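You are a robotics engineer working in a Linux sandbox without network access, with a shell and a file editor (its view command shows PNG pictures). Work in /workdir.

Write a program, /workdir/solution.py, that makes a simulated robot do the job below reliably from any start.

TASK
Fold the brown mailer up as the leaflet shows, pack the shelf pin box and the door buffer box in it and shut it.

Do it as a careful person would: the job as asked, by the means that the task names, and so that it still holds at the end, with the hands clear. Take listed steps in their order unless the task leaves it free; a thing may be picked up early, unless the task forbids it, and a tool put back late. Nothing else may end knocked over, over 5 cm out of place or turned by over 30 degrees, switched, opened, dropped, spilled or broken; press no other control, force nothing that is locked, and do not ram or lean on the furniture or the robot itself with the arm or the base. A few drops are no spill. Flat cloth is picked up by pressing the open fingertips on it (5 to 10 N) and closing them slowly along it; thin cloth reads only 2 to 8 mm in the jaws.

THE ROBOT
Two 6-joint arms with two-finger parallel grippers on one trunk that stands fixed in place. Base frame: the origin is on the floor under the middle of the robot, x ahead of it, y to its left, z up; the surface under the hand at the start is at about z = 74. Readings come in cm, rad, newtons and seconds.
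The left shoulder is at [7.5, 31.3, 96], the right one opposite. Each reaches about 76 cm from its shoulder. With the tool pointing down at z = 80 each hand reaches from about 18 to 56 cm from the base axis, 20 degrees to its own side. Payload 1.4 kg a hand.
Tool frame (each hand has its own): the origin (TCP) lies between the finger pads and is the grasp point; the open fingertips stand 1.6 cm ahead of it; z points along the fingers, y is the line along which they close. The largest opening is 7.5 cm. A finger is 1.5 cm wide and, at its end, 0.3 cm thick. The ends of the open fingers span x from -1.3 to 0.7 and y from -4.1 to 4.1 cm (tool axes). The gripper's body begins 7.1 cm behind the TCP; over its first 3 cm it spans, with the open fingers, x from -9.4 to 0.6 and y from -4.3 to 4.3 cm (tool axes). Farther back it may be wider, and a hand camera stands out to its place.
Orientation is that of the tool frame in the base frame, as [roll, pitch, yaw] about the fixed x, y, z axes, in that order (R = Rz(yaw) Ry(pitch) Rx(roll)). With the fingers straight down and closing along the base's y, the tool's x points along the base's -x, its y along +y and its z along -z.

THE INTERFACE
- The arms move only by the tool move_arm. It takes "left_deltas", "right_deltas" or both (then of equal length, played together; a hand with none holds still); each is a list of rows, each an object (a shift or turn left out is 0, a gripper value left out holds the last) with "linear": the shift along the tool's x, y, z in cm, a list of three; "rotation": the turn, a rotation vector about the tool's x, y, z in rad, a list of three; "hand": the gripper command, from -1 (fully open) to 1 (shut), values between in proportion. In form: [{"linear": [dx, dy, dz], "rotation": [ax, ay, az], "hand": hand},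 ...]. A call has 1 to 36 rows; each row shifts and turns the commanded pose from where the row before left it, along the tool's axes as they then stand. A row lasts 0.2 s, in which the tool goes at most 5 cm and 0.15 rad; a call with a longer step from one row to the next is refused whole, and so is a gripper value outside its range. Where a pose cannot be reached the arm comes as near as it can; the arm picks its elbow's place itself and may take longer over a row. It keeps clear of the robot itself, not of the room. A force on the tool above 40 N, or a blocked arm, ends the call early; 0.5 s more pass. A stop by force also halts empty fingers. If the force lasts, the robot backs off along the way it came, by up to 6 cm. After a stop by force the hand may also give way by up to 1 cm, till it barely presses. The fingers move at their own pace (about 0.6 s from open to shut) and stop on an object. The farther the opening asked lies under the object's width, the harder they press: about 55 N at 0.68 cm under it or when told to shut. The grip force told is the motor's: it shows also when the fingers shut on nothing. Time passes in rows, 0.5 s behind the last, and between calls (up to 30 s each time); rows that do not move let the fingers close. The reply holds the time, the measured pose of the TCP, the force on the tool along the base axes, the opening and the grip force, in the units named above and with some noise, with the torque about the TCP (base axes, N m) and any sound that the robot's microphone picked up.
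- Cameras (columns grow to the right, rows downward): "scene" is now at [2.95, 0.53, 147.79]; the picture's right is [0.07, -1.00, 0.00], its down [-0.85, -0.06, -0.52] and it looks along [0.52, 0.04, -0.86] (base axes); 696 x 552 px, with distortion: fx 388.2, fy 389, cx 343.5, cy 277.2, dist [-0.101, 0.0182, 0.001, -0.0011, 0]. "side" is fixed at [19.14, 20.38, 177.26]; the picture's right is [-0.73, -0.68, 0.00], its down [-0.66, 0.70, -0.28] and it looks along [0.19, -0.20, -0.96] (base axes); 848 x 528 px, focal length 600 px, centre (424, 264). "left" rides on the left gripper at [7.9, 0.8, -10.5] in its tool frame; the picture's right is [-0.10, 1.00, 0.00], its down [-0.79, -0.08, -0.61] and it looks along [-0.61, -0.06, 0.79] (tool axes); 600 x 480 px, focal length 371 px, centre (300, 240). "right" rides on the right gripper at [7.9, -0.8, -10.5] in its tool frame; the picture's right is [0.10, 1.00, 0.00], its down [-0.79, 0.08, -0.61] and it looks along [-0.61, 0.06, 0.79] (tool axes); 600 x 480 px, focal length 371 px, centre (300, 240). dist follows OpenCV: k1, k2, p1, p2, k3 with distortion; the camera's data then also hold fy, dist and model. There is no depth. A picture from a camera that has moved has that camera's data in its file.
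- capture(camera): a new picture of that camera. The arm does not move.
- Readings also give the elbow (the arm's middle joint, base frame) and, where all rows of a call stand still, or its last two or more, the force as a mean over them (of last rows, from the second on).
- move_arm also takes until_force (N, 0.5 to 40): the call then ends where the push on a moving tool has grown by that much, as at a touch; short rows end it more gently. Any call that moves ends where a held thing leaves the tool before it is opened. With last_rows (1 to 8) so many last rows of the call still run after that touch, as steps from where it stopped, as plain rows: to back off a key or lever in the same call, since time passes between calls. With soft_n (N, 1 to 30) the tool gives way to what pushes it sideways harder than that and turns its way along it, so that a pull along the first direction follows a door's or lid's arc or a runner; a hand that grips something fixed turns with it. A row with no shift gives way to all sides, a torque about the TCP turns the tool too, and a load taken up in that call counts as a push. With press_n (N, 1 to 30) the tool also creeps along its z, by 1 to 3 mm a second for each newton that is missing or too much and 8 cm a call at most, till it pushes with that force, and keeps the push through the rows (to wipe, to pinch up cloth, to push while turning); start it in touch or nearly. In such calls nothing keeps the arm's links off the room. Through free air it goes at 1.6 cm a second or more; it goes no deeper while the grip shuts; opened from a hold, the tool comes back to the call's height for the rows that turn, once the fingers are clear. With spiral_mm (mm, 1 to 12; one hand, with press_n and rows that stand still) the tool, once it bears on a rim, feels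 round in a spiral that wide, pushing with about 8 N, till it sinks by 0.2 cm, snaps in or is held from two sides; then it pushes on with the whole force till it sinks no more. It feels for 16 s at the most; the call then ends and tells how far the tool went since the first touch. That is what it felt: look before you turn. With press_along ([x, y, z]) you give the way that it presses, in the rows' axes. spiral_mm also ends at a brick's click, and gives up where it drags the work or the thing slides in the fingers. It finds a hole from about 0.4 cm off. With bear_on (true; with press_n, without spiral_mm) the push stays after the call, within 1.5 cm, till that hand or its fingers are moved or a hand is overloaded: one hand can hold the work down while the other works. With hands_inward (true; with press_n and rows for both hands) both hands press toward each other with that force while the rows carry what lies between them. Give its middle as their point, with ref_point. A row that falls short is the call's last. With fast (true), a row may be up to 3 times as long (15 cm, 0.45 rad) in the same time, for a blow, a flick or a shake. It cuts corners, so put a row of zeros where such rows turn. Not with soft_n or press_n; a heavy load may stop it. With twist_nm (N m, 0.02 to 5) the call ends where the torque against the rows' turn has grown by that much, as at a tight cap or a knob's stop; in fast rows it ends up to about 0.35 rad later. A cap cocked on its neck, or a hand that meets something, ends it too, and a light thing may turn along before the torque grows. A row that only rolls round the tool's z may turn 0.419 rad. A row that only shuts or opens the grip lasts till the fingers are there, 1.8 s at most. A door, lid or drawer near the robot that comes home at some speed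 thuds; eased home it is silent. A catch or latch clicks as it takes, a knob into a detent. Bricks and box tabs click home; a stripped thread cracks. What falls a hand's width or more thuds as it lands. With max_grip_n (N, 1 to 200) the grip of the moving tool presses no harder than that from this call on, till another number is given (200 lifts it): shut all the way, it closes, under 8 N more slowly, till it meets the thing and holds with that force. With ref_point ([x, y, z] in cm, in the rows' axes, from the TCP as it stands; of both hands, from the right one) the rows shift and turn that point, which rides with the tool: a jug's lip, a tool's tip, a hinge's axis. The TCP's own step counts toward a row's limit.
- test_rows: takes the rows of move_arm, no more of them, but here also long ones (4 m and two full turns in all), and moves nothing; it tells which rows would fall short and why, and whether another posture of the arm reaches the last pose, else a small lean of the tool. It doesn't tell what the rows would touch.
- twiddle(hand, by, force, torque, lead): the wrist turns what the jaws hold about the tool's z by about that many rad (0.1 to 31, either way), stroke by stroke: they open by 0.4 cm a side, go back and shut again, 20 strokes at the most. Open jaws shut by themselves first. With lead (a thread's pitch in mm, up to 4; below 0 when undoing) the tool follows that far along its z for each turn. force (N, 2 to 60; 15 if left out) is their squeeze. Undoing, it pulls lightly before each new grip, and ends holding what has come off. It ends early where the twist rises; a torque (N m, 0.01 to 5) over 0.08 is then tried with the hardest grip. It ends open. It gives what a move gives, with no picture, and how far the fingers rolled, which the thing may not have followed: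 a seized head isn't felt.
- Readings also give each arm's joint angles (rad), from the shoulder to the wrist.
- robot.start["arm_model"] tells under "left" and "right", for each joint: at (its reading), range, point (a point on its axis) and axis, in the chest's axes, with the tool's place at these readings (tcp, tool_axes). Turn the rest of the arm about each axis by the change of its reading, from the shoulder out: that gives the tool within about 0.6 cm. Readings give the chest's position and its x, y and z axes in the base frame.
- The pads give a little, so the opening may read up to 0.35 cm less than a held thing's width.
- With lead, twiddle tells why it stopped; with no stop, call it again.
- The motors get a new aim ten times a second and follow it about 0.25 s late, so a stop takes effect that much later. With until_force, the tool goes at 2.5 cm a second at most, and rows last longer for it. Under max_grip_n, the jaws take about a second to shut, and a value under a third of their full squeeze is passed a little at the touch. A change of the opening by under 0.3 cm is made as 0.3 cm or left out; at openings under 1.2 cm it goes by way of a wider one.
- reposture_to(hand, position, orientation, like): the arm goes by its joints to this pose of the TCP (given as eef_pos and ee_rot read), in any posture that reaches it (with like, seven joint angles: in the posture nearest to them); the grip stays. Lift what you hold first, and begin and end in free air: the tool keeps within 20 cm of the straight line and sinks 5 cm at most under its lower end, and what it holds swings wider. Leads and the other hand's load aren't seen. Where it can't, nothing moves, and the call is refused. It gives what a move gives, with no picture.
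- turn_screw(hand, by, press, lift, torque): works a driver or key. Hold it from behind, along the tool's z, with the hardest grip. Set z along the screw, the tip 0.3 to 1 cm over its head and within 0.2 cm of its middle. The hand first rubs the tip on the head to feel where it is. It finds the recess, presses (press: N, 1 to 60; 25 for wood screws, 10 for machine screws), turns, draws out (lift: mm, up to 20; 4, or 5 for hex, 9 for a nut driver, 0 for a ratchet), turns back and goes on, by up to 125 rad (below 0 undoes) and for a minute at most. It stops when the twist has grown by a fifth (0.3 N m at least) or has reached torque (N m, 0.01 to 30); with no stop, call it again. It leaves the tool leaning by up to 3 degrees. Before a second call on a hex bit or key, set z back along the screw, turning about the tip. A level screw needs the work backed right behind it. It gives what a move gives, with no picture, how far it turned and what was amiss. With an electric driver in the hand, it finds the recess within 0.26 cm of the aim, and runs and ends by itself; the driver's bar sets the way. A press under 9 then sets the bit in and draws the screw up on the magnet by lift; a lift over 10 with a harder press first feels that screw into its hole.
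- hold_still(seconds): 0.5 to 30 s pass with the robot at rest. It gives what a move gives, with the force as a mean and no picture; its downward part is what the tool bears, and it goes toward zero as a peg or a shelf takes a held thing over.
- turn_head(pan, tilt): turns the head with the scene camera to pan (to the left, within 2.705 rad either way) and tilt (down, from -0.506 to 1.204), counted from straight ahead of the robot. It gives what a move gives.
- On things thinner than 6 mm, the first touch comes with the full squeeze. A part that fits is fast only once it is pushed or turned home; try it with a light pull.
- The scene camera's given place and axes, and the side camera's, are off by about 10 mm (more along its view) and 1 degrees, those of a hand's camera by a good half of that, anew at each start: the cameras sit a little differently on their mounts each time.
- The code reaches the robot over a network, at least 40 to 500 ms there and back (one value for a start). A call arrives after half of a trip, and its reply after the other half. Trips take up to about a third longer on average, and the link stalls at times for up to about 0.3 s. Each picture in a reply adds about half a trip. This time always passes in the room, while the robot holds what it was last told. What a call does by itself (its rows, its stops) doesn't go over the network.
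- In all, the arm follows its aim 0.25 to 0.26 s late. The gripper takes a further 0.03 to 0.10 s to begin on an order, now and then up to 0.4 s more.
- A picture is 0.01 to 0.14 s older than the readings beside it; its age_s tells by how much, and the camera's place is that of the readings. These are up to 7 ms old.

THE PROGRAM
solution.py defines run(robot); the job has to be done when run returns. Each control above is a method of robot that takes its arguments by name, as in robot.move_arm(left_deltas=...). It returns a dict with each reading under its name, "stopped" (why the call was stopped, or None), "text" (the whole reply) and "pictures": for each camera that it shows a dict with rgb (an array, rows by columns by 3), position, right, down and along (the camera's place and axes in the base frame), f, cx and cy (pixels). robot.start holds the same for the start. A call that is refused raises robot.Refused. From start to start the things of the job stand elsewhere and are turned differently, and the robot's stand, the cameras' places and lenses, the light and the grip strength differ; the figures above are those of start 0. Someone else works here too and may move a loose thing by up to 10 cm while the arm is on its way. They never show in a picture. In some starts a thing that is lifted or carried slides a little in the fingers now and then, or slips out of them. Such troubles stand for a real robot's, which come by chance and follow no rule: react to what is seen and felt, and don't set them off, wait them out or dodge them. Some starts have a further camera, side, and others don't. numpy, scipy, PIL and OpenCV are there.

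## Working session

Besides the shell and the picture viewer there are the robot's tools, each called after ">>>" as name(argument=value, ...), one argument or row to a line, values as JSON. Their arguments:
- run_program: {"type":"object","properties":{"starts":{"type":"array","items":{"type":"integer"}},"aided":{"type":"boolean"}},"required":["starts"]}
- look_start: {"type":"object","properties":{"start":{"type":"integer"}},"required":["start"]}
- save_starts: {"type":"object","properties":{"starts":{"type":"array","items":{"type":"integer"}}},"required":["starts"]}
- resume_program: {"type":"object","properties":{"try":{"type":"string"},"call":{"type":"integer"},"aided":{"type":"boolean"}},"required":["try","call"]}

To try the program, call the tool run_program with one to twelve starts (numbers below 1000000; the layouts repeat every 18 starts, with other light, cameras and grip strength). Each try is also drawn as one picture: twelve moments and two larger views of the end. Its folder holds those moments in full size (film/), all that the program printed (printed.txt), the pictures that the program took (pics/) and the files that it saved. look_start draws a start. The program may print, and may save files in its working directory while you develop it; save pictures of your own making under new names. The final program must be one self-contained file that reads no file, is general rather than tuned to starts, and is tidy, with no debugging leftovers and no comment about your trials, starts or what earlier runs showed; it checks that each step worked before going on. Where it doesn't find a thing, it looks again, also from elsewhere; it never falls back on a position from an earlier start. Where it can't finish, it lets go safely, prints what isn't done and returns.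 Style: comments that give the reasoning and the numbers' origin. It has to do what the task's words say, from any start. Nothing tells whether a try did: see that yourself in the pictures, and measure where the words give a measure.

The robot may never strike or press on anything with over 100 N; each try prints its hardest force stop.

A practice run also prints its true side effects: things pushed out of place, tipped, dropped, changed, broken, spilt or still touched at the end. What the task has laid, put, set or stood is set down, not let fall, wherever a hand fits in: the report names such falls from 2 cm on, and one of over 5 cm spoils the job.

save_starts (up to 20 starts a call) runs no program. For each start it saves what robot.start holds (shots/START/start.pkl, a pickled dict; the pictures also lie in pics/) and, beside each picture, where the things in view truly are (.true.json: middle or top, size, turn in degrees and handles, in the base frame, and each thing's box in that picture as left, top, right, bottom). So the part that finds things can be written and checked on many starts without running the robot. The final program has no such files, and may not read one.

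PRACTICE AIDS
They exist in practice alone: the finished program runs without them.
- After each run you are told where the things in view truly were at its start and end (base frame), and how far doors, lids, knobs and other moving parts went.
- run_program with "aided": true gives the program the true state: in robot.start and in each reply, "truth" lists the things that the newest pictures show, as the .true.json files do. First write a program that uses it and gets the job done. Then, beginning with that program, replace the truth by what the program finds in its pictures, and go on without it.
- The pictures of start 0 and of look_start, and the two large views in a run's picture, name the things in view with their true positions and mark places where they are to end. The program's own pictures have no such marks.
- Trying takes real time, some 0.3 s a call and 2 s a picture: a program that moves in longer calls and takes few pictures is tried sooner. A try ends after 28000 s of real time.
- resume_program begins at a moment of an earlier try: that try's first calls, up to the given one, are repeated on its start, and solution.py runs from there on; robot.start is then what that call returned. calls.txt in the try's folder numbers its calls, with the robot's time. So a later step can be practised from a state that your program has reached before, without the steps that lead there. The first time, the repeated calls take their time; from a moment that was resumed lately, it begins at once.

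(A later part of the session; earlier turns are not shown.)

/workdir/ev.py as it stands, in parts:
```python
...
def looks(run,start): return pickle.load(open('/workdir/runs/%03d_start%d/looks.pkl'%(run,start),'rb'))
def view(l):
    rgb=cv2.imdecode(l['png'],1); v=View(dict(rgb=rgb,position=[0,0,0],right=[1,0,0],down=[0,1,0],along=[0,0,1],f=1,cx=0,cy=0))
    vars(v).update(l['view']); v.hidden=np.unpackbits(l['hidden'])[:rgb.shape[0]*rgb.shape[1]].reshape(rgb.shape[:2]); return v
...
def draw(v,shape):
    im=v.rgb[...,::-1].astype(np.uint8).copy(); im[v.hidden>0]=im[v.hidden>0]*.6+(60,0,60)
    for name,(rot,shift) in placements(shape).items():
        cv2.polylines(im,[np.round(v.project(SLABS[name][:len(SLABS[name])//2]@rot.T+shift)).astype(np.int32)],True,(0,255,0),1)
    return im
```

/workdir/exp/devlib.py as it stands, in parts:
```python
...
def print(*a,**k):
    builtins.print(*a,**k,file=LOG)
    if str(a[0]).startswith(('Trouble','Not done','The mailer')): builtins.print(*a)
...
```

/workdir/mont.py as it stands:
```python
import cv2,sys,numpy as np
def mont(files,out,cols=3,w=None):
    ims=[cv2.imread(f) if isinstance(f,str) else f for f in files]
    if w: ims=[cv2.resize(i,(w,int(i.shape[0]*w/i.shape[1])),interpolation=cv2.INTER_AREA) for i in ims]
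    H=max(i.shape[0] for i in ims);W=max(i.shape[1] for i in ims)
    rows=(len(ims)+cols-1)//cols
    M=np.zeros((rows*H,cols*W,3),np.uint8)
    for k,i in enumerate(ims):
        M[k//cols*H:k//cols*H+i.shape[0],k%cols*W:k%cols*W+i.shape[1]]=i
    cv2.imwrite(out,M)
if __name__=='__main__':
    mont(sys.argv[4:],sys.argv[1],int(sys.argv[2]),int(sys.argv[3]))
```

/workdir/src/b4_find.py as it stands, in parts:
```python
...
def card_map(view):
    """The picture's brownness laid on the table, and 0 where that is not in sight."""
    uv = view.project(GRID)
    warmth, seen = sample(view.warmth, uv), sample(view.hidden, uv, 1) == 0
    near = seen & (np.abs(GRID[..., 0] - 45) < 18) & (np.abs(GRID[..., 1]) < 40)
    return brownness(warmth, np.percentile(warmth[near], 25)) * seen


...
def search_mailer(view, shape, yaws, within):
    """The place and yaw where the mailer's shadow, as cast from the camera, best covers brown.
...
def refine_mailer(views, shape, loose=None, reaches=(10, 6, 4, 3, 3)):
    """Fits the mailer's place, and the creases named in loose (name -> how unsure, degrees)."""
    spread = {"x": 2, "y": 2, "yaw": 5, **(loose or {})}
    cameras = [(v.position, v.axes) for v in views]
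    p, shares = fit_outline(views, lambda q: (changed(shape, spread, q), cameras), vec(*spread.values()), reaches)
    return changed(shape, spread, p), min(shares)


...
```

```bash
cd /workdir && ls && wc -l src/*.py && cat src/b1_vision.py src/b4_find.py
```

```text
__pycache__
chk.py
dev.py
dry.py
ed.py
ev.py
exp
kin.py
l.sh
last.sh
lg.sh
lib0.py
mk.sh
mont.py
old
pics
reach.py
rect.py
runs
shots
side.sh
solution.py
src
start0
sum.sh
t1.py
t10.py
t11.py
t12.py
t13.py
t14.py
t15.py
t16.py
t17.py
t2.py
t3.py
t4.py
t5.py
t6.py
t7.py
t8.py
t9.py
t_insp.py
t_insp2.py
t_insp3.py
t_link.py
t_reach.py
t_reach2.py
tab.py
v
  111 src/a_geom.py
  141 src/b1_vision.py
   67 src/b2_arm.py
  224 src/b3_rig.py
  129 src/b4_find.py
   63 src/b5_things.py
  165 src/c1_job.py
  174 src/c2_place.py
  213 src/c3_walls.py
  217 src/c4_sides.py
   57 src/c5_pack.py
  141 src/c6_lid.py
   38 src/d_run.py
 1740 total


# ---------------------------------------------------------------- seeing

class View:
    """A picture with its camera, and how much each pixel looks like brown card."""

    def __init__(self, picture):
        self.rgb = picture["rgb"].astype(np.float32)
        self.position = vec(*picture["position"])
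        given = np.array([picture["right"], picture["down"], picture["along"]], float).T
        u, _, vt = np.linalg.svd(given)
        self.axes = u @ vt
        self.focal = vec(picture["f"], picture.get("fy", picture["f"]))
        self.centre = vec(picture["cx"], picture["cy"])
        self.dist = picture.get("dist", [0] * 5)
        self.slack = 12 if self.position[2] > 135 else 60       # pixels that an outline may be off
        self.hidden = np.zeros(self.rgb.shape[:2], np.uint8)
        smooth = cv2.GaussianBlur(self.rgb, (0, 0), 0.8)
        # Red against blue, relative to the brightness, so that shadows drop out.
        self.warmth = (smooth[..., 0] - smooth[..., 2]) / (smooth.sum(2) + 20)

    def project(self, points, camera=None):
        position, rot = camera or (self.position, self.axes)
        d = (points - position) @ rot
        x, y = (d[..., i] / np.maximum(d[..., 2], 1) for i in (0, 1))
        k1, k2, p1, p2, k3 = self.dist
        r2 = np.minimum(x * x + y * y, 2)
        gain = 1 + k1 * r2 + k2 * r2 ** 2 + k3 * r2 ** 3
        bent = [x * gain + 2 * p1 * x * y + p2 * (r2 + 2 * x * x), y * gain + p1 * (r2 + 2 * y * y) + 2 * p2 * x * y]
        return np.stack(bent, -1) * self.focal + self.centre


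def sample(image, uv, outside=0):
    uv = uv.astype(np.float32)
    return cv2.remap(image, uv[..., 0], uv[..., 1], cv2.INTER_LINEAR, borderValue=outside)


def fill_hull(mask, uv, value=1):
    hull = cv2.convexHull(np.round(np.clip(uv, -5000, 5000) * 16).astype(np.int32))
    cv2.fillConvexPoly(mask, hull, value, shift=4)


def slab(name):
    """A panel's corners on both faces of the flat card."""
    return np.array([(x, y, z) for z in (0, CARD) for x, y in PANELS[name][3]])


def edge_points(name, spacing=0.6):
    """Points along a panel's edges, on both faces, each with a second one a little farther along."""
    corners = np.array(PANELS[name][3])
    pairs = []
    for a, b in zip(corners, np.roll(corners, -1, 0)):
        count = max(1, round(np.linalg.norm(b - a) / spacing))
        for t in (np.arange(count) + 0.5) / count:
            p = a + (b - a) * t
            pairs += [[(*p, z), (*(p + 0.1 * unit(b - a)), z)] for z in (0, CARD)]
    return np.array(pairs)


SLABS = {name: slab(name) for name in PANELS}
EDGES = {name: edge_points(name) for name in PANELS}


def mailer_edges(shape):
    placed = placements(shape)
    return np.concatenate([EDGES[name] @ rot.T + shift for name, (rot, shift) in placed.items()])


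def match_outline(view, camera, shape, reach):
    """Pairs the outline of the mailer, as modelled, with the nearest step from card to table.

    Returns the model points' indices, the pixels found, the normals there, and the
    number of points that should have been in sight."""
    mask = np.zeros(view.warmth.shape, np.uint8)
    middles = []
    for name, (rot, shift) in placements(shape).items():
        corners = SLABS[name] @ rot.T + shift
        fill_hull(mask, view.project(corners, camera))
        middles += [corners.mean(0)] * len(EDGES[name])
    points = mailer_edges(shape)
    uv = view.project(points, camera)
    along, uv = uv[:, 1] - uv[:, 0], uv[:, 0]
    normal = along[:, ::-1] * [1, -1] / (np.linalg.norm(along, axis=1, keepdims=True) + 1e-9)
    normal *= np.sign(np.sum(normal * (uv - view.project(np.array(middles), camera)), 1))[:, None]
    outside = uv[:, None] + normal[:, None] * vec(1.6, 3.5)[:, None]
    free = (sample(mask, outside, 1) == 0).all(1) & (sample(view.hidden, outside, 1) == 0).all(1)
    index = np.flatnonzero(free & ((points[:, 0] - camera[0]) @ camera[1][:, 2] > 3))
    if not len(index):
        return index, np.zeros((0, 2)), np.zeros((0, 2)), 0
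    steps = np.arange(-reach - 3, reach + 3.1, 0.5)
    rays = uv[index, None] + normal[index, None] * steps[:, None]
    sideways = normal[index, None, ::-1] * [1, -1]
    # The weakest of three parallel rays counts, which drops edges that run another way.
    profiles = [sample(view.warmth, rays + k * sideways) for k in (-3, 0, 3)]
    drop = np.min([p[:, :-8] - p[:, 8:] for p in profiles], 0)
    blocked = sample(view.hidden, rays, 1) > 0
    drop[blocked[:, :-8] | blocked[:, 8:]] = 0
    best = np.argmax(drop * (1 - 0.4 * np.abs(steps[4:-4]) / reach), 1)
    rows = np.arange(len(index))
    window = np.clip(best[:, None] + np.arange(-4, 5), 0, drop.shape[1] - 1)
    weight = np.maximum(drop[rows[:, None], window], 0) ** 2 + 1e-12
    offset = (weight * steps[4:-4][window]).sum(1) / weight.sum(1)
    good = drop[rows, best] > 0.04
    found = uv[index] + normal[index] * offset[:, None]
    return index[good], found[good], normal[index][good], len(index)


def fit_outline(views, model, spread, reaches, extra=lambda p: np.zeros(0)):
    """Least squares on outlines. model(p) gives the mailer's shape and each view's camera.

    spread is the standard deviation that p has about zero beforehand; extra(p) gives further
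    misses in pixels. Returns p and, for each view, the share of the outline in sight that
    lies where the fit puts it."""
    p = np.zeros(len(spread))
    for reach in reaches:
        shape, cameras = model(p)
        matches = [match_outline(v, c, shape, min(reach, v.slack)) for v, c in zip(views, cameras)]

        def misses(q):
            shape, cameras = model(q)
            points = mailer_edges(shape)[:, 0]
            return [np.sum((v.project(points[index], c) - found) * normal, 1)
                    for v, c, (index, found, normal, _) in zip(views, cameras, matches)] + [extra(q)]

        miss = np.concatenate(misses(p))
        slope = np.stack([(np.concatenate(misses(p + d)) - miss) * 100 for d in np.diag(spread) / 100], 1)
        step = np.zeros(len(p))
        for _ in range(8):
            # Neighbouring points err together, so each counts as if 3 px uncertain.
            weight = 1 / (1 + ((miss + slope @ step) / max(reach / 4, 0.8)) ** 2) ** 2 / 9
            weight[len(weight) - len(extra(p)):] = 1
            normal = slope.T * weight
            step = -np.linalg.solve(normal @ slope + np.eye(len(p)), normal @ miss + p / spread)
        p = p + step * spread
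    return p, [np.sum(np.abs(m) < 1.5) / max(match[3], 1) for m, match in zip(misses(p), matches)]


def nudged(camera, p):
    """A camera or tool pose, shifted by p[:3] and turned by p[3:] (rad) along its own axes."""
    return camera[0] + camera[1] @ p[:3], camera[1] @ exp_rot(p[3:6])


# ---------------------------------------------------------------- finding the blank, and calibrating on it

CELL = 0.5
GRID = np.stack(np.meshgrid(np.arange(-10, 105, CELL), np.arange(-75, 75, CELL), [TABLE], indexing="ij"), -1)[:, :, 0]
DOWN = axes(-UP, vec(-1, 0, 0))
# The corner of each open fingertip that stands highest in the hand's picture, from the tip.
FINGER_ENDS = np.array([(0.63, -3.96, -0.05), (0.63, 3.96, -0.05)])


def brownness(warmth, grey):
    """1 for brown and -1 for grey; card is warmer than the table by 0.1 or more."""
    return np.clip((warmth - grey - 0.06) / 0.03, -1, 1).astype(np.float32)


def card_map(view):
    """The picture's brownness laid on the table, and 0 where that is not in sight."""
    uv = view.project(GRID)
    warmth, seen = sample(view.warmth, uv), sample(view.hidden, uv, 1) == 0
    near = seen & (np.abs(GRID[..., 0] - 45) < 18) & (np.abs(GRID[..., 1]) < 40)
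    return brownness(warmth, np.percentile(warmth[near], 25)) * seen


def card_covered(view, shape):
    """How much more brown than grey the mailer, as modelled, covers in a picture; in cm2 of table."""
    mask, seen = np.zeros(view.warmth.shape, np.uint8), view.hidden == 0
    for name, (rot, shift) in placements(shape).items():
        fill_hull(mask, view.project(SLABS[name] @ rot.T + shift))
    brown = brownness(view.warmth, np.percentile(view.warmth[seen], 15))
    return np.sum(brown * mask * seen) * ((view.position[2] - TABLE) / view.focal[0]) ** 2


def search_mailer(view, shape, yaws, within):
    """The place and yaw where the mailer's shadow, as cast from the camera, best covers brown.

    Grey has to lie round it, which rules out the fence and the floor."""
    brown, best = card_map(view), (-np.inf, shape)
    for yaw in yaws:
        shadow = np.zeros(brown.shape, np.uint8)
        for name, (rot, shift) in placements({**shape, "yaw": yaw}).items():
            rays = SLABS[name] @ rot.T + shift - view.position
            on_table = view.position + rays * ((TABLE - view.position[2]) / rays[:, 2:])
            fill_hull(shadow, ((on_table - GRID[0, 0])[:, 1::-1]) / CELL)
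        ring = cv2.dilate(shadow, np.ones((9, 9))) - shadow
        left, top, width, height = cv2.boundingRect(ring)
        template = (shadow - 1.5 * ring).astype(np.float32)[top:top + height, left:left + width]
        score = cv2.matchTemplate(brown, template, cv2.TM_CCORR)
        rows, columns = np.indices(score.shape)
        score[np.hypot(rows - top, columns - left) * CELL > within] = -np.inf
        row, column = np.unravel_index(np.argmax(score), score.shape)
        if score[row, column] > best[0]:
            moved = {"x": shape["x"] + (row - top) * CELL, "y": shape["y"] + (column - left) * CELL, "yaw": yaw}
            best = score[row, column], {**shape, **moved}
    return best[1]


def changed(shape, names, by):
    return {**shape, **{name: shape.get(name, 0) + d for name, d in zip(names, by)}}


def refine_mailer(views, shape, loose=None, reaches=(10, 6, 4, 3, 3)):
    """Fits the mailer's place, and the creases named in loose (name -> how unsure, degrees)."""
    spread = {"x": 2, "y": 2, "yaw": 5, **(loose or {})}
    cameras = [(v.position, v.axes) for v in views]
    p, shares = fit_outline(views, lambda q: (changed(shape, spread, q), cameras), vec(*spread.values()), reaches)
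    return changed(shape, spread, p), min(shares)


def finger_ends(views):
    """Pixels of the open fingertips, or None. The fingers stay dark while their background changes."""
    light = np.max([cv2.GaussianBlur(v.rgb.mean(2), (0, 0), 0.7) / np.percentile(v.rgb.mean(2), 85) for v in views], 0)
    expected = views[0].project(FINGER_ENDS, views[0].mount)
    found = []
    for u, v in np.round(expected).astype(int):
        patch = light[v - 45:v + 45, u - 45:u + 45]
        count, labels, stats, _ = cv2.connectedComponentsWithStats((patch < 0.72 * np.percentile(patch, 75)).astype(np.uint8))
        if count < 2:
            return None
        rows, columns = np.nonzero(labels == 1 + np.argmax(stats[1:, cv2.CC_STAT_AREA]))
        found.append((columns[rows < rows.min() + 4].mean() + u - 45, rows.min() + v - 45))
    off = np.array(found) - expected
    return np.array(found) if np.abs(off).max() < 43 and abs(off[0, 1] - off[1, 1]) < 6 else None


def viewing_poses(rig, hand, target):
    """Poses from which the hand's camera sees the target, with the wrist bent another way in each."""
    foot = rig.arms[hand].points[0] * [1, 1, 0]
    out = unit((target - foot) * [1, 1, 0])
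    across = np.cross(UP, out) * SIGN[hand]
    for lean, sideways, roll, height in ((0.1, 0, 0, 16), (0.3, 0.5, 60, 12), (0.25, -0.3, -50, 13), (0.6, 0.1, 10, 8)):
        rot = axes(lean * out + sideways * across - UP, turn(UP, roll * SIGN[hand]) @ -out)
        sight = rot @ unit(vec(-7.4, 0, 12.1))      # from the camera past the tip
        offset = (target + sight * height / sight[2] - foot) * [1, 1, 0]
        tip = foot + unit(offset) * min(np.linalg.norm(offset), 42 + 15 * lean) + (TABLE + height) * UP
        tip[0] = max(tip[0], 28 + 12 * lean)
        yield Pose(tip, rot, OPEN)


def calibrate(rig, scene, hand_views, shape):
    """Finds the joints' zero errors and the cameras' true places from pictures of the flat blank.

    Returns the blank's place in the frame that all of them then agree on, and how well each picture fits."""
    place = ("x", "y", "yaw")
    views = [scene] + [v for hand in HANDS for v in hand_views[hand]]
    ends = {hand: finger_ends(hand_views[hand]) for hand in HANDS}

    def arm_part(p, hand):
        return np.split(p[9 + 12 * HANDS.index(hand):][:12], 2)

    def model(p):
        cameras = [nudged(scene.given, p[3:9])]
        for hand in HANDS:
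            cameras += [rig.hand_camera(hand, v, *arm_part(p, hand)) for v in hand_views[hand]]
        return changed(shape, place, p), cameras

    def tip_misses(p):
        misses = [hand_views[h][0].project(FINGER_ENDS, nudged(hand_views[h][0].mount, arm_part(p, h)[1])) - ends[h]
                  for h in HANDS if ends[h] is not None]
        return np.ravel(misses)

    # The errors to be expected, as the robot's description gives them.
    spread = np.r_[3, 3, 5, [1] * 3, [0.018] * 3, np.tile(np.r_[[0.04] * 6, [0.5] * 3, [0.01] * 3], 2)]
    p, shares = fit_outline(views, model, spread, (60, 45, 30, 20, 12, 8, 5, 4), tip_misses)
    rig.mounts["scene"] = p[3:9]
    for hand in HANDS:
        rig.arms[hand].zero, rig.mounts[hand] = arm_part(p, hand)
        rig.retell(hand)
    return changed(shape, place, p), shares
```

```bash
cd /workdir && ls runs/078_start189 runs/078_start189/pics runs/078_start190/pics && cat runs/078_start189/printed.txt | head -40; cat ev.py mk.sh; cat exp/all.py
```

```text
runs/078_start189:
calls.txt
film
film.png
log.txt
looks.pkl
pics
printed.txt
solution.py
state.pkl

runs/078_start189/pics:
000_left.json
000_left.png
000_right.json
000_right.png
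000_scene.json
000_scene.png
000_side.json
000_side.png
004_scene.json
004_scene.png
006_scene.json
006_scene.png
008_scene.json
008_scene.png
011_scene.json
011_scene.png
013_scene.json
013_scene.png
015_scene.json
015_scene.png
018_scene.json
018_scene.png
020_scene.json
020_scene.png
022_scene.json
022_scene.png

runs/078_start190/pics:
000_left.json
000_left.png
000_right.json
000_right.png
000_scene.json
000_scene.png
000_side.json
000_side.png
005_scene.json
005_scene.png
007_scene.json
007_scene.png
009_scene.json
009_scene.png
012_scene.json
012_scene.png
014_scene.json
014_scene.png
016_scene.json
016_scene.png
019_scene.json
019_scene.png
021_scene.json
021_scene.png
023_scene.json
023_scene.png
Trouble while trying to find the blank: the flat blank is not in sight
Trouble while trying to find the blank: the flat blank is not in sight
Trouble while trying to find the blank: the flat blank is not in sight
"""offline access to the logged looks: from ev import *; L=looks(run,start); v=view(L[i])"""
import pickle,glob,numpy as np,cv2
src=''.join(open(f).read() for f in sorted(glob.glob('/workdir/src/*.py'))); exec(compile(src,'src','exec'),globals())
np.set_printoptions(precision=2,suppress=True,linewidth=170)
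def looks(run,start): return pickle.load(open('/workdir/runs/%03d_start%d/looks.pkl'%(run,start),'rb'))
def view(l):
    rgb=cv2.imdecode(l['png'],1); v=View(dict(rgb=rgb,position=[0,0,0],right=[1,0,0],down=[0,1,0],along=[0,0,1],f=1,cx=0,cy=0))
    vars(v).update(l['view']); v.hidden=np.unpackbits(l['hidden'])[:rgb.shape[0]*rgb.shape[1]].reshape(rgb.shape[:2]); return v
def truth(l): return {k:v['now'] for k,v in l['truth'].items() if 'now' in v}
def draw(v,shape):
    im=v.rgb[...,::-1].astype(np.uint8).copy(); im[v.hidden>0]=im[v.hidden>0]*.6+(60,0,60)
    for name,(rot,shift) in placements(shape).items():
        cv2.polylines(im,[np.round(v.project(SLABS[name][:len(SLABS[name])//2]@rot.T+shift)).astype(np.int32)],True,(0,255,0),1)
    return im
#!/bin/bash
# dev build: src + dev helpers + experiment file [run number, call to resume from]
cd /workdir; cat src/*.py exp/devlib.py "$1" > solution.py
if [ -n "$2" ]; then python3 - "$2" "$3" >> solution.py <<'X'
import sys,glob,pickle
d=sorted(glob.glob('/workdir/runs/%03d_*'%int(sys.argv[1])))
d=[x for x in d if len(sys.argv[1].split())==1][-1] if len(d)==1 else [x for x in d if x.endswith('start'+__import__('os').environ['S'])][0]
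S=pickle.load(open(d+'/state.pkl','rb')); n=int(sys.argv[2])
print('RESUME_CALL=%d\nRESUME_STATE=%r'%(n,S[n])); print(d,file=sys.stderr)
X
fi
python3 -m py_compile solution.py
def run(robot): steps(resume(robot))
```

```bash
cd /workdir && python3 mont.py v/m.png 2 696 runs/078_start189/pics/004_scene.png runs/078_start189/pics/006_scene.png runs/078_start190/pics/005_scene.png runs/078_start190/pics/007_scene.png; cat src/c1_job.py src/b5_things.py
```

```text
# ---------------------------------------------------------------- the job's state, and moves that many steps use

ALONG_X, ALONG_Y = vec(1, 0, 0), vec(0, 1, 0)
OTHER = {"left": "right", "right": "left"}
PARKED = {hand: Pose((22, -46 * SIGN[hand], 99), DOWN, OPEN) for hand in HANDS}     # out of the head's view
FINGER = 0.3        # thickness at the end
FULL_GRIP = 200     # lifts the limit on the grip


def leaning(hand, outward, forward=0):
    """The fingers' direction when the hand leans to its own side, and points forward from below it."""
    return vec(-SIGN[hand] * sin(outward), cos(outward) * sin(forward), -cos(outward) * cos(forward))


def best_fit(view, fits):
    """Of (shape, share) pairs. The first is the one expected, and wins where the picture hardly tells them apart."""
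    return max(fits, key=lambda fit: card_covered(view, fit[0]) + 100 * fit[1] + 8 * (fit is fits[0]))


class Job:
    """The robot and the mailer as last seen. Points and directions are in the mailer frame."""

    def __init__(self, rig):
        self.rig = rig
        self.shape = {}
        self.far_limit = None       # the x that the flat blank must keep short of
        self.hand_for = {}          # item -> hand

    def pose(self, tip, fingers, camera, gap=0.0, push=(0, 0, 0), twist=(0, 0, 0), panel="base", **creases):
        """A hand's pose, given on a panel; creases are angles that differ from those seen."""
        rot, shift = placements({**self.shape, **creases})[panel]
        return Pose(rot @ tip + shift, rot @ axes(vec(*fingers), vec(*camera)), gap, rot @ push, rot @ twist)

    def frame(self, panel, **creases):
        """(R, t) that takes a point of the flat blank to the mailer frame."""
        rot, shift = placements({**self.shape, **creases, "x": 0, "y": 0, "yaw": 0})[panel]
        return rot, shift - TABLE * UP

    def shifted(self, pose, *by):
        return pose.shifted(turn(UP, self.shape["yaw"]) @ by)

    def local(self, point):
        rot, shift = placements(self.shape)["base"]
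        return rot.T @ (point - shift)

    def tip(self, hand):
        return self.local(self.rig.pose(hand).tip)

    def park(self):
        away = {hand: pose for hand, pose in PARKED.items() if self.rig.goal[hand].rows_to(pose, 1) > 1}
        if away:
            self.rig.travel(**away)

    def look(self, guesses=({},), **loose):
        """Parks, and finds the mailer again. Returns the picture.

        guesses are the ways that it may stand folded, and loose tells how unsure a crease is."""
        self.park()
        found, enough = None, 0.42      # a right fit has some 0.7 of its outline on an edge
        for within, spin, pan in ((4, 12, 0), (16, 48, 0), (25, 180, 0.25), (25, 180, -0.25)):
            if pan:
                self.rig.turn_head(pan)
            view = self.rig.look("scene")
            if pan:
                self.rig.turn_head(0)
            yaws = self.shape["yaw"] + np.arange(-spin, spin + 1, 4)
            fits = [refine_mailer([view], search_mailer(view, {**self.shape, **guess}, yaws, within), loose) for guess in guesses]
            shape, share = best_fit(view, fits)
            if share > enough:
                found, enough = (shape, view), share + 0.03
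            if share > 0.58:
                break
        if not found:
            raise Trouble("the mailer's outline is not as expected")
        self.shape, view = found
        return view

    def inspect(self, hand, x, z, guesses):
        """Measures creases that the head can't see by the mailer's outline in the picture of a hand beside it."""
        self.rig.travel(**{OTHER[hand]: PARKED[OTHER[hand]]})
        self.rig.travel(**{hand: self.pose((SIGN[hand] * x, 0, z), -UP, SIGN[hand] * ALONG_X, OPEN)})
        view, loose = self.rig.look(hand), dict.fromkeys(guesses[0], 12)
        fits = [refine_mailer([view], {**self.shape, **guess}, loose, (40, 24, 12, 6, 4)) for guess in guesses]
        # A fit that has run far from its guess has caught on some other edge.
        near = [fit for fit, guess in zip(fits, guesses) if all(abs(fit[0][c] - guess[c]) < 25 for c in guess)]
        shape, _ = best_fit(view, near or fits)
        self.shape.update({crease: shape[crease] for crease in loose})

    def press(self, poses, force):
        """Sets fingertips down from above. Returns how much higher than thought each met something."""
        self.rig.travel(**{hand: pose.shifted(9 * UP) for hand, pose in poses.items()})
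        self.rig.move_together({hand: [pose.shifted(1.2 * UP)] for hand, pose in poses.items()})
        self.rig.move_together({hand: [pose, pose.but(push=-force * UP)] for hand, pose in poses.items()}, step=0.4)
        return {hand: self.rig.pose(hand).tip[2] - pose.tip[2] for hand, pose in poses.items()}

    def lift_off(self, *hands):
        eased = {hand: self.rig.goal[hand].eased() for hand in hands}
        self.rig.move_together({hand: [pose, pose.shifted(UP), pose.shifted(9 * UP)] for hand, pose in eased.items()})

    def shut_on_card(self, hand, pose, force):
        self.rig.shut(hand, pose.but(gap=0), force)
        self.still_holds(hand)

    def still_holds(self, hand):
        """The jaws read about 0.22 cm on card, and 0 on nothing."""
        if self.rig.opening(hand) < 0.1:
            raise Trouble(f"there is no card between the {hand} hand's fingers")

    def pinch(self, hand, pose, force, back=7):
        """Comes in along the open fingers and takes a panel by its faces."""
        self.rig.travel(**{hand: pose.back(back)})
        self.rig.move(hand, pose, step=1.5)
        self.shut_on_card(hand, pose, force)

    def let_go(self, hand, gap=3, back=8):
        """Opens the jaws a little and draws them off along the fingers."""
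        free = self.rig.goal[hand].eased()
        self.rig.move(hand, free, *[free.but(gap=gap)] * 4)
        self.rig.move(hand, free.but(gap=gap).back(back), max_grip_n=FULL_GRIP)

    def retreat(self):
        """After trouble: both hands give up what they hold or press on, and draw back."""
        for hand in HANDS:
            if self.rig.goal[hand].rows_to(PARKED[hand], 1) > 1:
                self.rig.goal[hand] = pose = self.rig.pose(hand)
                for move in (lambda: self.let_go(hand, min(pose.gap + 2.5, OPEN), 6),
                             lambda: self.rig.move(hand, self.rig.goal[hand].shifted(5 * UP)),
                             lambda: self.rig.travel(**{hand: PARKED[hand]})):
                    with suppress(Trouble):
                        move()


def survey(job):
    """Finds the blank and the leaflet, and calibrates arms and cameras on the blank."""
    rig = job.rig
    job.park()
    for pan in (0, 0.25, -0.25):
        rig.turn_head(pan)
        scene = rig.look("scene")
        shape = search_mailer(scene, {"x": 42, "y": 0, "yaw": 0}, np.arange(-180, 180, 5), 45)
        shape, share = refine_mailer([scene], shape)
        if share > 0.5:
            break
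    else:
        raise Trouble("the flat blank is not in sight")
    rig.turn_head(0)
    rot, shift = placements(shape)["base"]
    views = {hand: [] for hand in HANDS}
    for hand in HANDS:
        for pose in viewing_poses(rig, hand, shift + 4 * rot[:, 1]):
            rig.travel(**{hand: pose})
            views[hand].append(rig.look(hand))
        job.park()
    scene = rig.look("scene")
    again, share = refine_mailer([scene], shape)
    if share < 0.5 or np.abs(mailer_edges(again) - mailer_edges(shape)).max() > 1:
        raise Trouble("the blank moved while it was being looked at")
    job.shape, shares = calibrate(rig, scene, views, again)
    if np.median(shares) < 0.4:
        raise Trouble("the cameras don't agree on the blank")
    # Without sight of the leaflet, only the room that the blank takes up now is known to be free.
    leaflet, reach = find_leaflet(job.look()), mailer_edges(job.shape)[..., 0].max()
    job.far_limit = reach if leaflet is None else max(leaflet - 1.5, reach)


# ---------------------------------------------------------------- finding the other things

# Length, width and height, and which two colour channels stand out over which third.
ITEMS = {
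    "shelf pin box": ((7.0, 4.5, 1.9), (1, 2, 0)),       # teal
    "door buffer box": ((7.5, 5.0, 1.8), (0, 2, 1)),     # purple
}


class Sighting:
    """The middle of an item's top, the yaw of its length, and whether all of it showed."""

    def __init__(self, top, yaw, whole):
        self.top, self.yaw, self.whole = top, yaw, whole


def find_item(view, name, floor=TABLE):
    """The item as the picture shows it, lying on floor, or None."""
    (length, width, height), (first, second, third) = ITEMS[name]
    light = np.log(cv2.GaussianBlur(view.rgb, (0, 0), 0.8) + 8)
    # The least warm part of a picture is grey table or finger; it tells the camera's colour cast.
    low, high = np.percentile(view.warmth, (5, 30))
    light -= np.median(light[(view.warmth >= low) & (view.warmth <= high)], 0)
    tint = np.minimum(light[..., first], light[..., second]) - light[..., third]
    # Closing bridges the white lettering.
    coloured = cv2.morphologyEx((tint > 0.08).astype(np.uint8), cv2.MORPH_CLOSE, np.ones((3, 3)))
    _, labels = cv2.connectedComponents(coloured)
    plane = GRID + (floor - TABLE + height / 2) * UP
    on_table = (np.abs(GRID[..., 1]) < 60) & (GRID[..., 0] > 8) & (GRID[..., 0] < 80)
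    uv = view.project(plane).astype(np.float32)
    found = cv2.remap(labels.astype(np.float32), uv[..., 0], uv[..., 1], cv2.INTER_NEAREST).astype(int) * on_table
    area = np.bincount(found.ravel()) * CELL ** 2
    area[0] = 0
    area[area > 3 * length * width] = 0
    if area.max() < 0.25 * length * width:
        return None
    blob = labels == area.argmax()
    blob &= tint > 0.4 * np.median(tint[blob])
    outline = np.zeros(blob.shape, np.uint8)
    fill_hull(outline, np.argwhere(blob)[:, ::-1], 255)
    # The footprint is what the outline covers both at the item's foot and at its top.
    patch = plane[found == area.argmax()].mean(0) + np.stack(np.meshgrid(*[np.arange(-8, 8, 0.05)] * 2, [0]), -1)[:, :, 0]
    inside = np.all([sample(outline, view.project(patch + dz * UP)) > 127 for dz in (-height / 2, height / 2)], 0)
    if inside.sum() < 10:
        return None
    middle, sides, yaw = cv2.minAreaRect(patch[inside][:, :2].astype(np.float32))
    whole = abs(max(sides) - length) < 1 and abs(min(sides) - width) < 0.8
    return Sighting(vec(*middle, floor + height), yaw + 90 * (sides[0] < sides[1]), whole)


def find_leaflet(view):
    """The x at which the white leaflet's foot begins, behind the place of work, or None."""
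    uv = view.project(GRID)
    white, seen = sample(view.rgb.min(2), uv), sample(view.hidden, uv, 1) == 0
    x, side = GRID[..., 0], np.abs(GRID[..., 1])
    table = np.median(white[seen & (x > 28) & (x < 58) & (side < 50)])
    behind = seen & (x > 45) & (side < 20)
    bright = behind & (white > max(1.2 * table, (table + np.percentile(white[behind], 95)) / 2))
    # Opening drops the specks of paint on the table.
    bright = cv2.morphologyEx(bright.astype(np.uint8), cv2.MORPH_OPEN, np.ones((2, 9))) > 0
    return x[bright].min() if bright.sum() * CELL ** 2 > 100 else None
```

View /workdir/v/m.png

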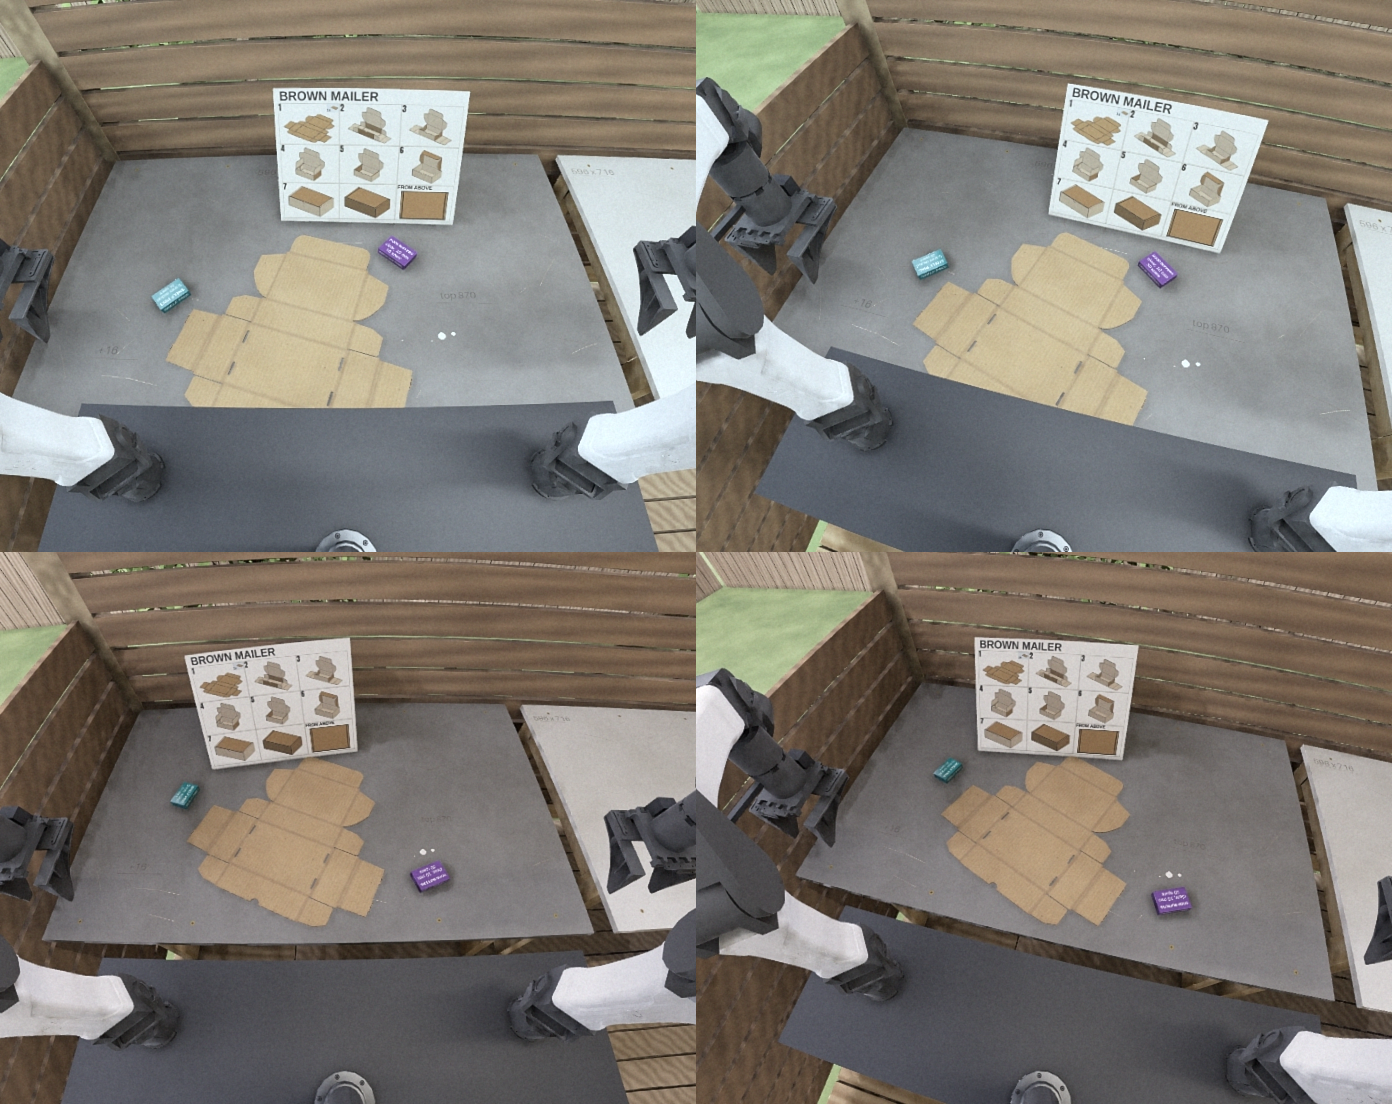

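```bash
cd /workdir && cat > t18.py <<'X'
from ev import *
ims=[]
for st in (189,190):
    L=looks(78,st); l=L[0]; v=view(l)
    print(l.keys()); print({k:t for k,t in l['truth'].items()} if isinstance(l['truth'],dict) else l['truth'])
    s=search_mailer(v,{"x":42,"y":0,"yaw":0},np.arange(-180,180,5),45); print(s)
    s2,sh=refine_mailer([v],s); print(s2,sh)
    ims.append(draw(v,s2))
    m=card_map(v); ims.append(cv2.resize(cv2.cvtColor(((m+1)*127).astype(np.uint8),cv2.COLOR_GRAY2BGR),(696,552)))
cv2.imwrite('v/m.png',np.vstack([np.hstack(ims[:2]),np.hstack(ims[2:])]))
X
python3 t18.py | cut -c1-600
```

```text
dict_keys(['n', 'camera', 'who', 'png', 'hidden', 'view', 'shape', 'truth'])
{'brown mailer': {'name': 'brown mailer', 'centre': [26.9, 11.8, 74.1], 'size': [21.6, 13.3, 0.3], 'yaw': -107.0, 'tilt': 0, 'foot_top_z': [74.0, 74.3]}, 'shelf pin box': {'name': 'shelf pin box', 'centre': [42.6, 38.3, 74.9], 'size': [7.0, 4.5, 1.9], 'yaw': 132.0, 'tilt': 0, 'foot_top_z': [74.0, 75.9]}, 'inside': {'name': 'brown mailer inside', 'top': [27.3, 11.7, 74.3], 'size': [17.2, 10.6], 'yaw': -107.0}, 'door buffer box': {'name': 'door buffer box', 'centre': [53.5, -11.9, 74.9], 'size': [7.5, 5.0, 1.8], 'yaw': -132.0, 'tilt': 0, 'foot_top_z': [74.0, 75.8]}, 'left outer': {'name': 'brown
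{'x': np.float64(30.0), 'y': np.float64(11.0), 'yaw': np.int64(-105)}
{'x': np.float64(30.353719626647226), 'y': np.float64(11.161683325844633), 'yaw': np.float64(-104.38248263357978)} 0.41299303944315546
dict_keys(['n', 'camera', 'who', 'png', 'hidden', 'view', 'shape', 'truth'])
{'brown mailer': {'name': 'brown mailer', 'centre': [42.7, 14.4, 74.1], 'size': [21.6, 13.3, 0.3], 'yaw': -114.0, 'tilt': 0, 'foot_top_z': [74.0, 74.3]}, 'shelf pin box': {'name': 'shelf pin box', 'centre': [60.9, 42.1, 74.9], 'size': [7.0, 4.5, 1.9], 'yaw': 161.0, 'tilt': 0, 'foot_top_z': [74.0, 75.9]}, 'inside': {'name': 'brown mailer inside', 'top': [43.1, 14.3, 74.3], 'size': [17.2, 10.6], 'yaw': -114.0}, 'door buffer box': {'name': 'door buffer box', 'centre': [36.4, -20.1, 74.9], 'size': [7.5, 5.0, 1.8], 'yaw': 111.0, 'tilt': 0, 'foot_top_z': [74.0, 75.8]}, 'right inner': {'name': 'brown
{'x': np.float64(43.5), 'y': np.float64(15.5), 'yaw': np.int64(-115)}
{'x': np.float64(43.01509760145141), 'y': np.float64(16.148208118157626), 'yaw': np.float64(-113.59178628587678)} 0.44293015332197616
```

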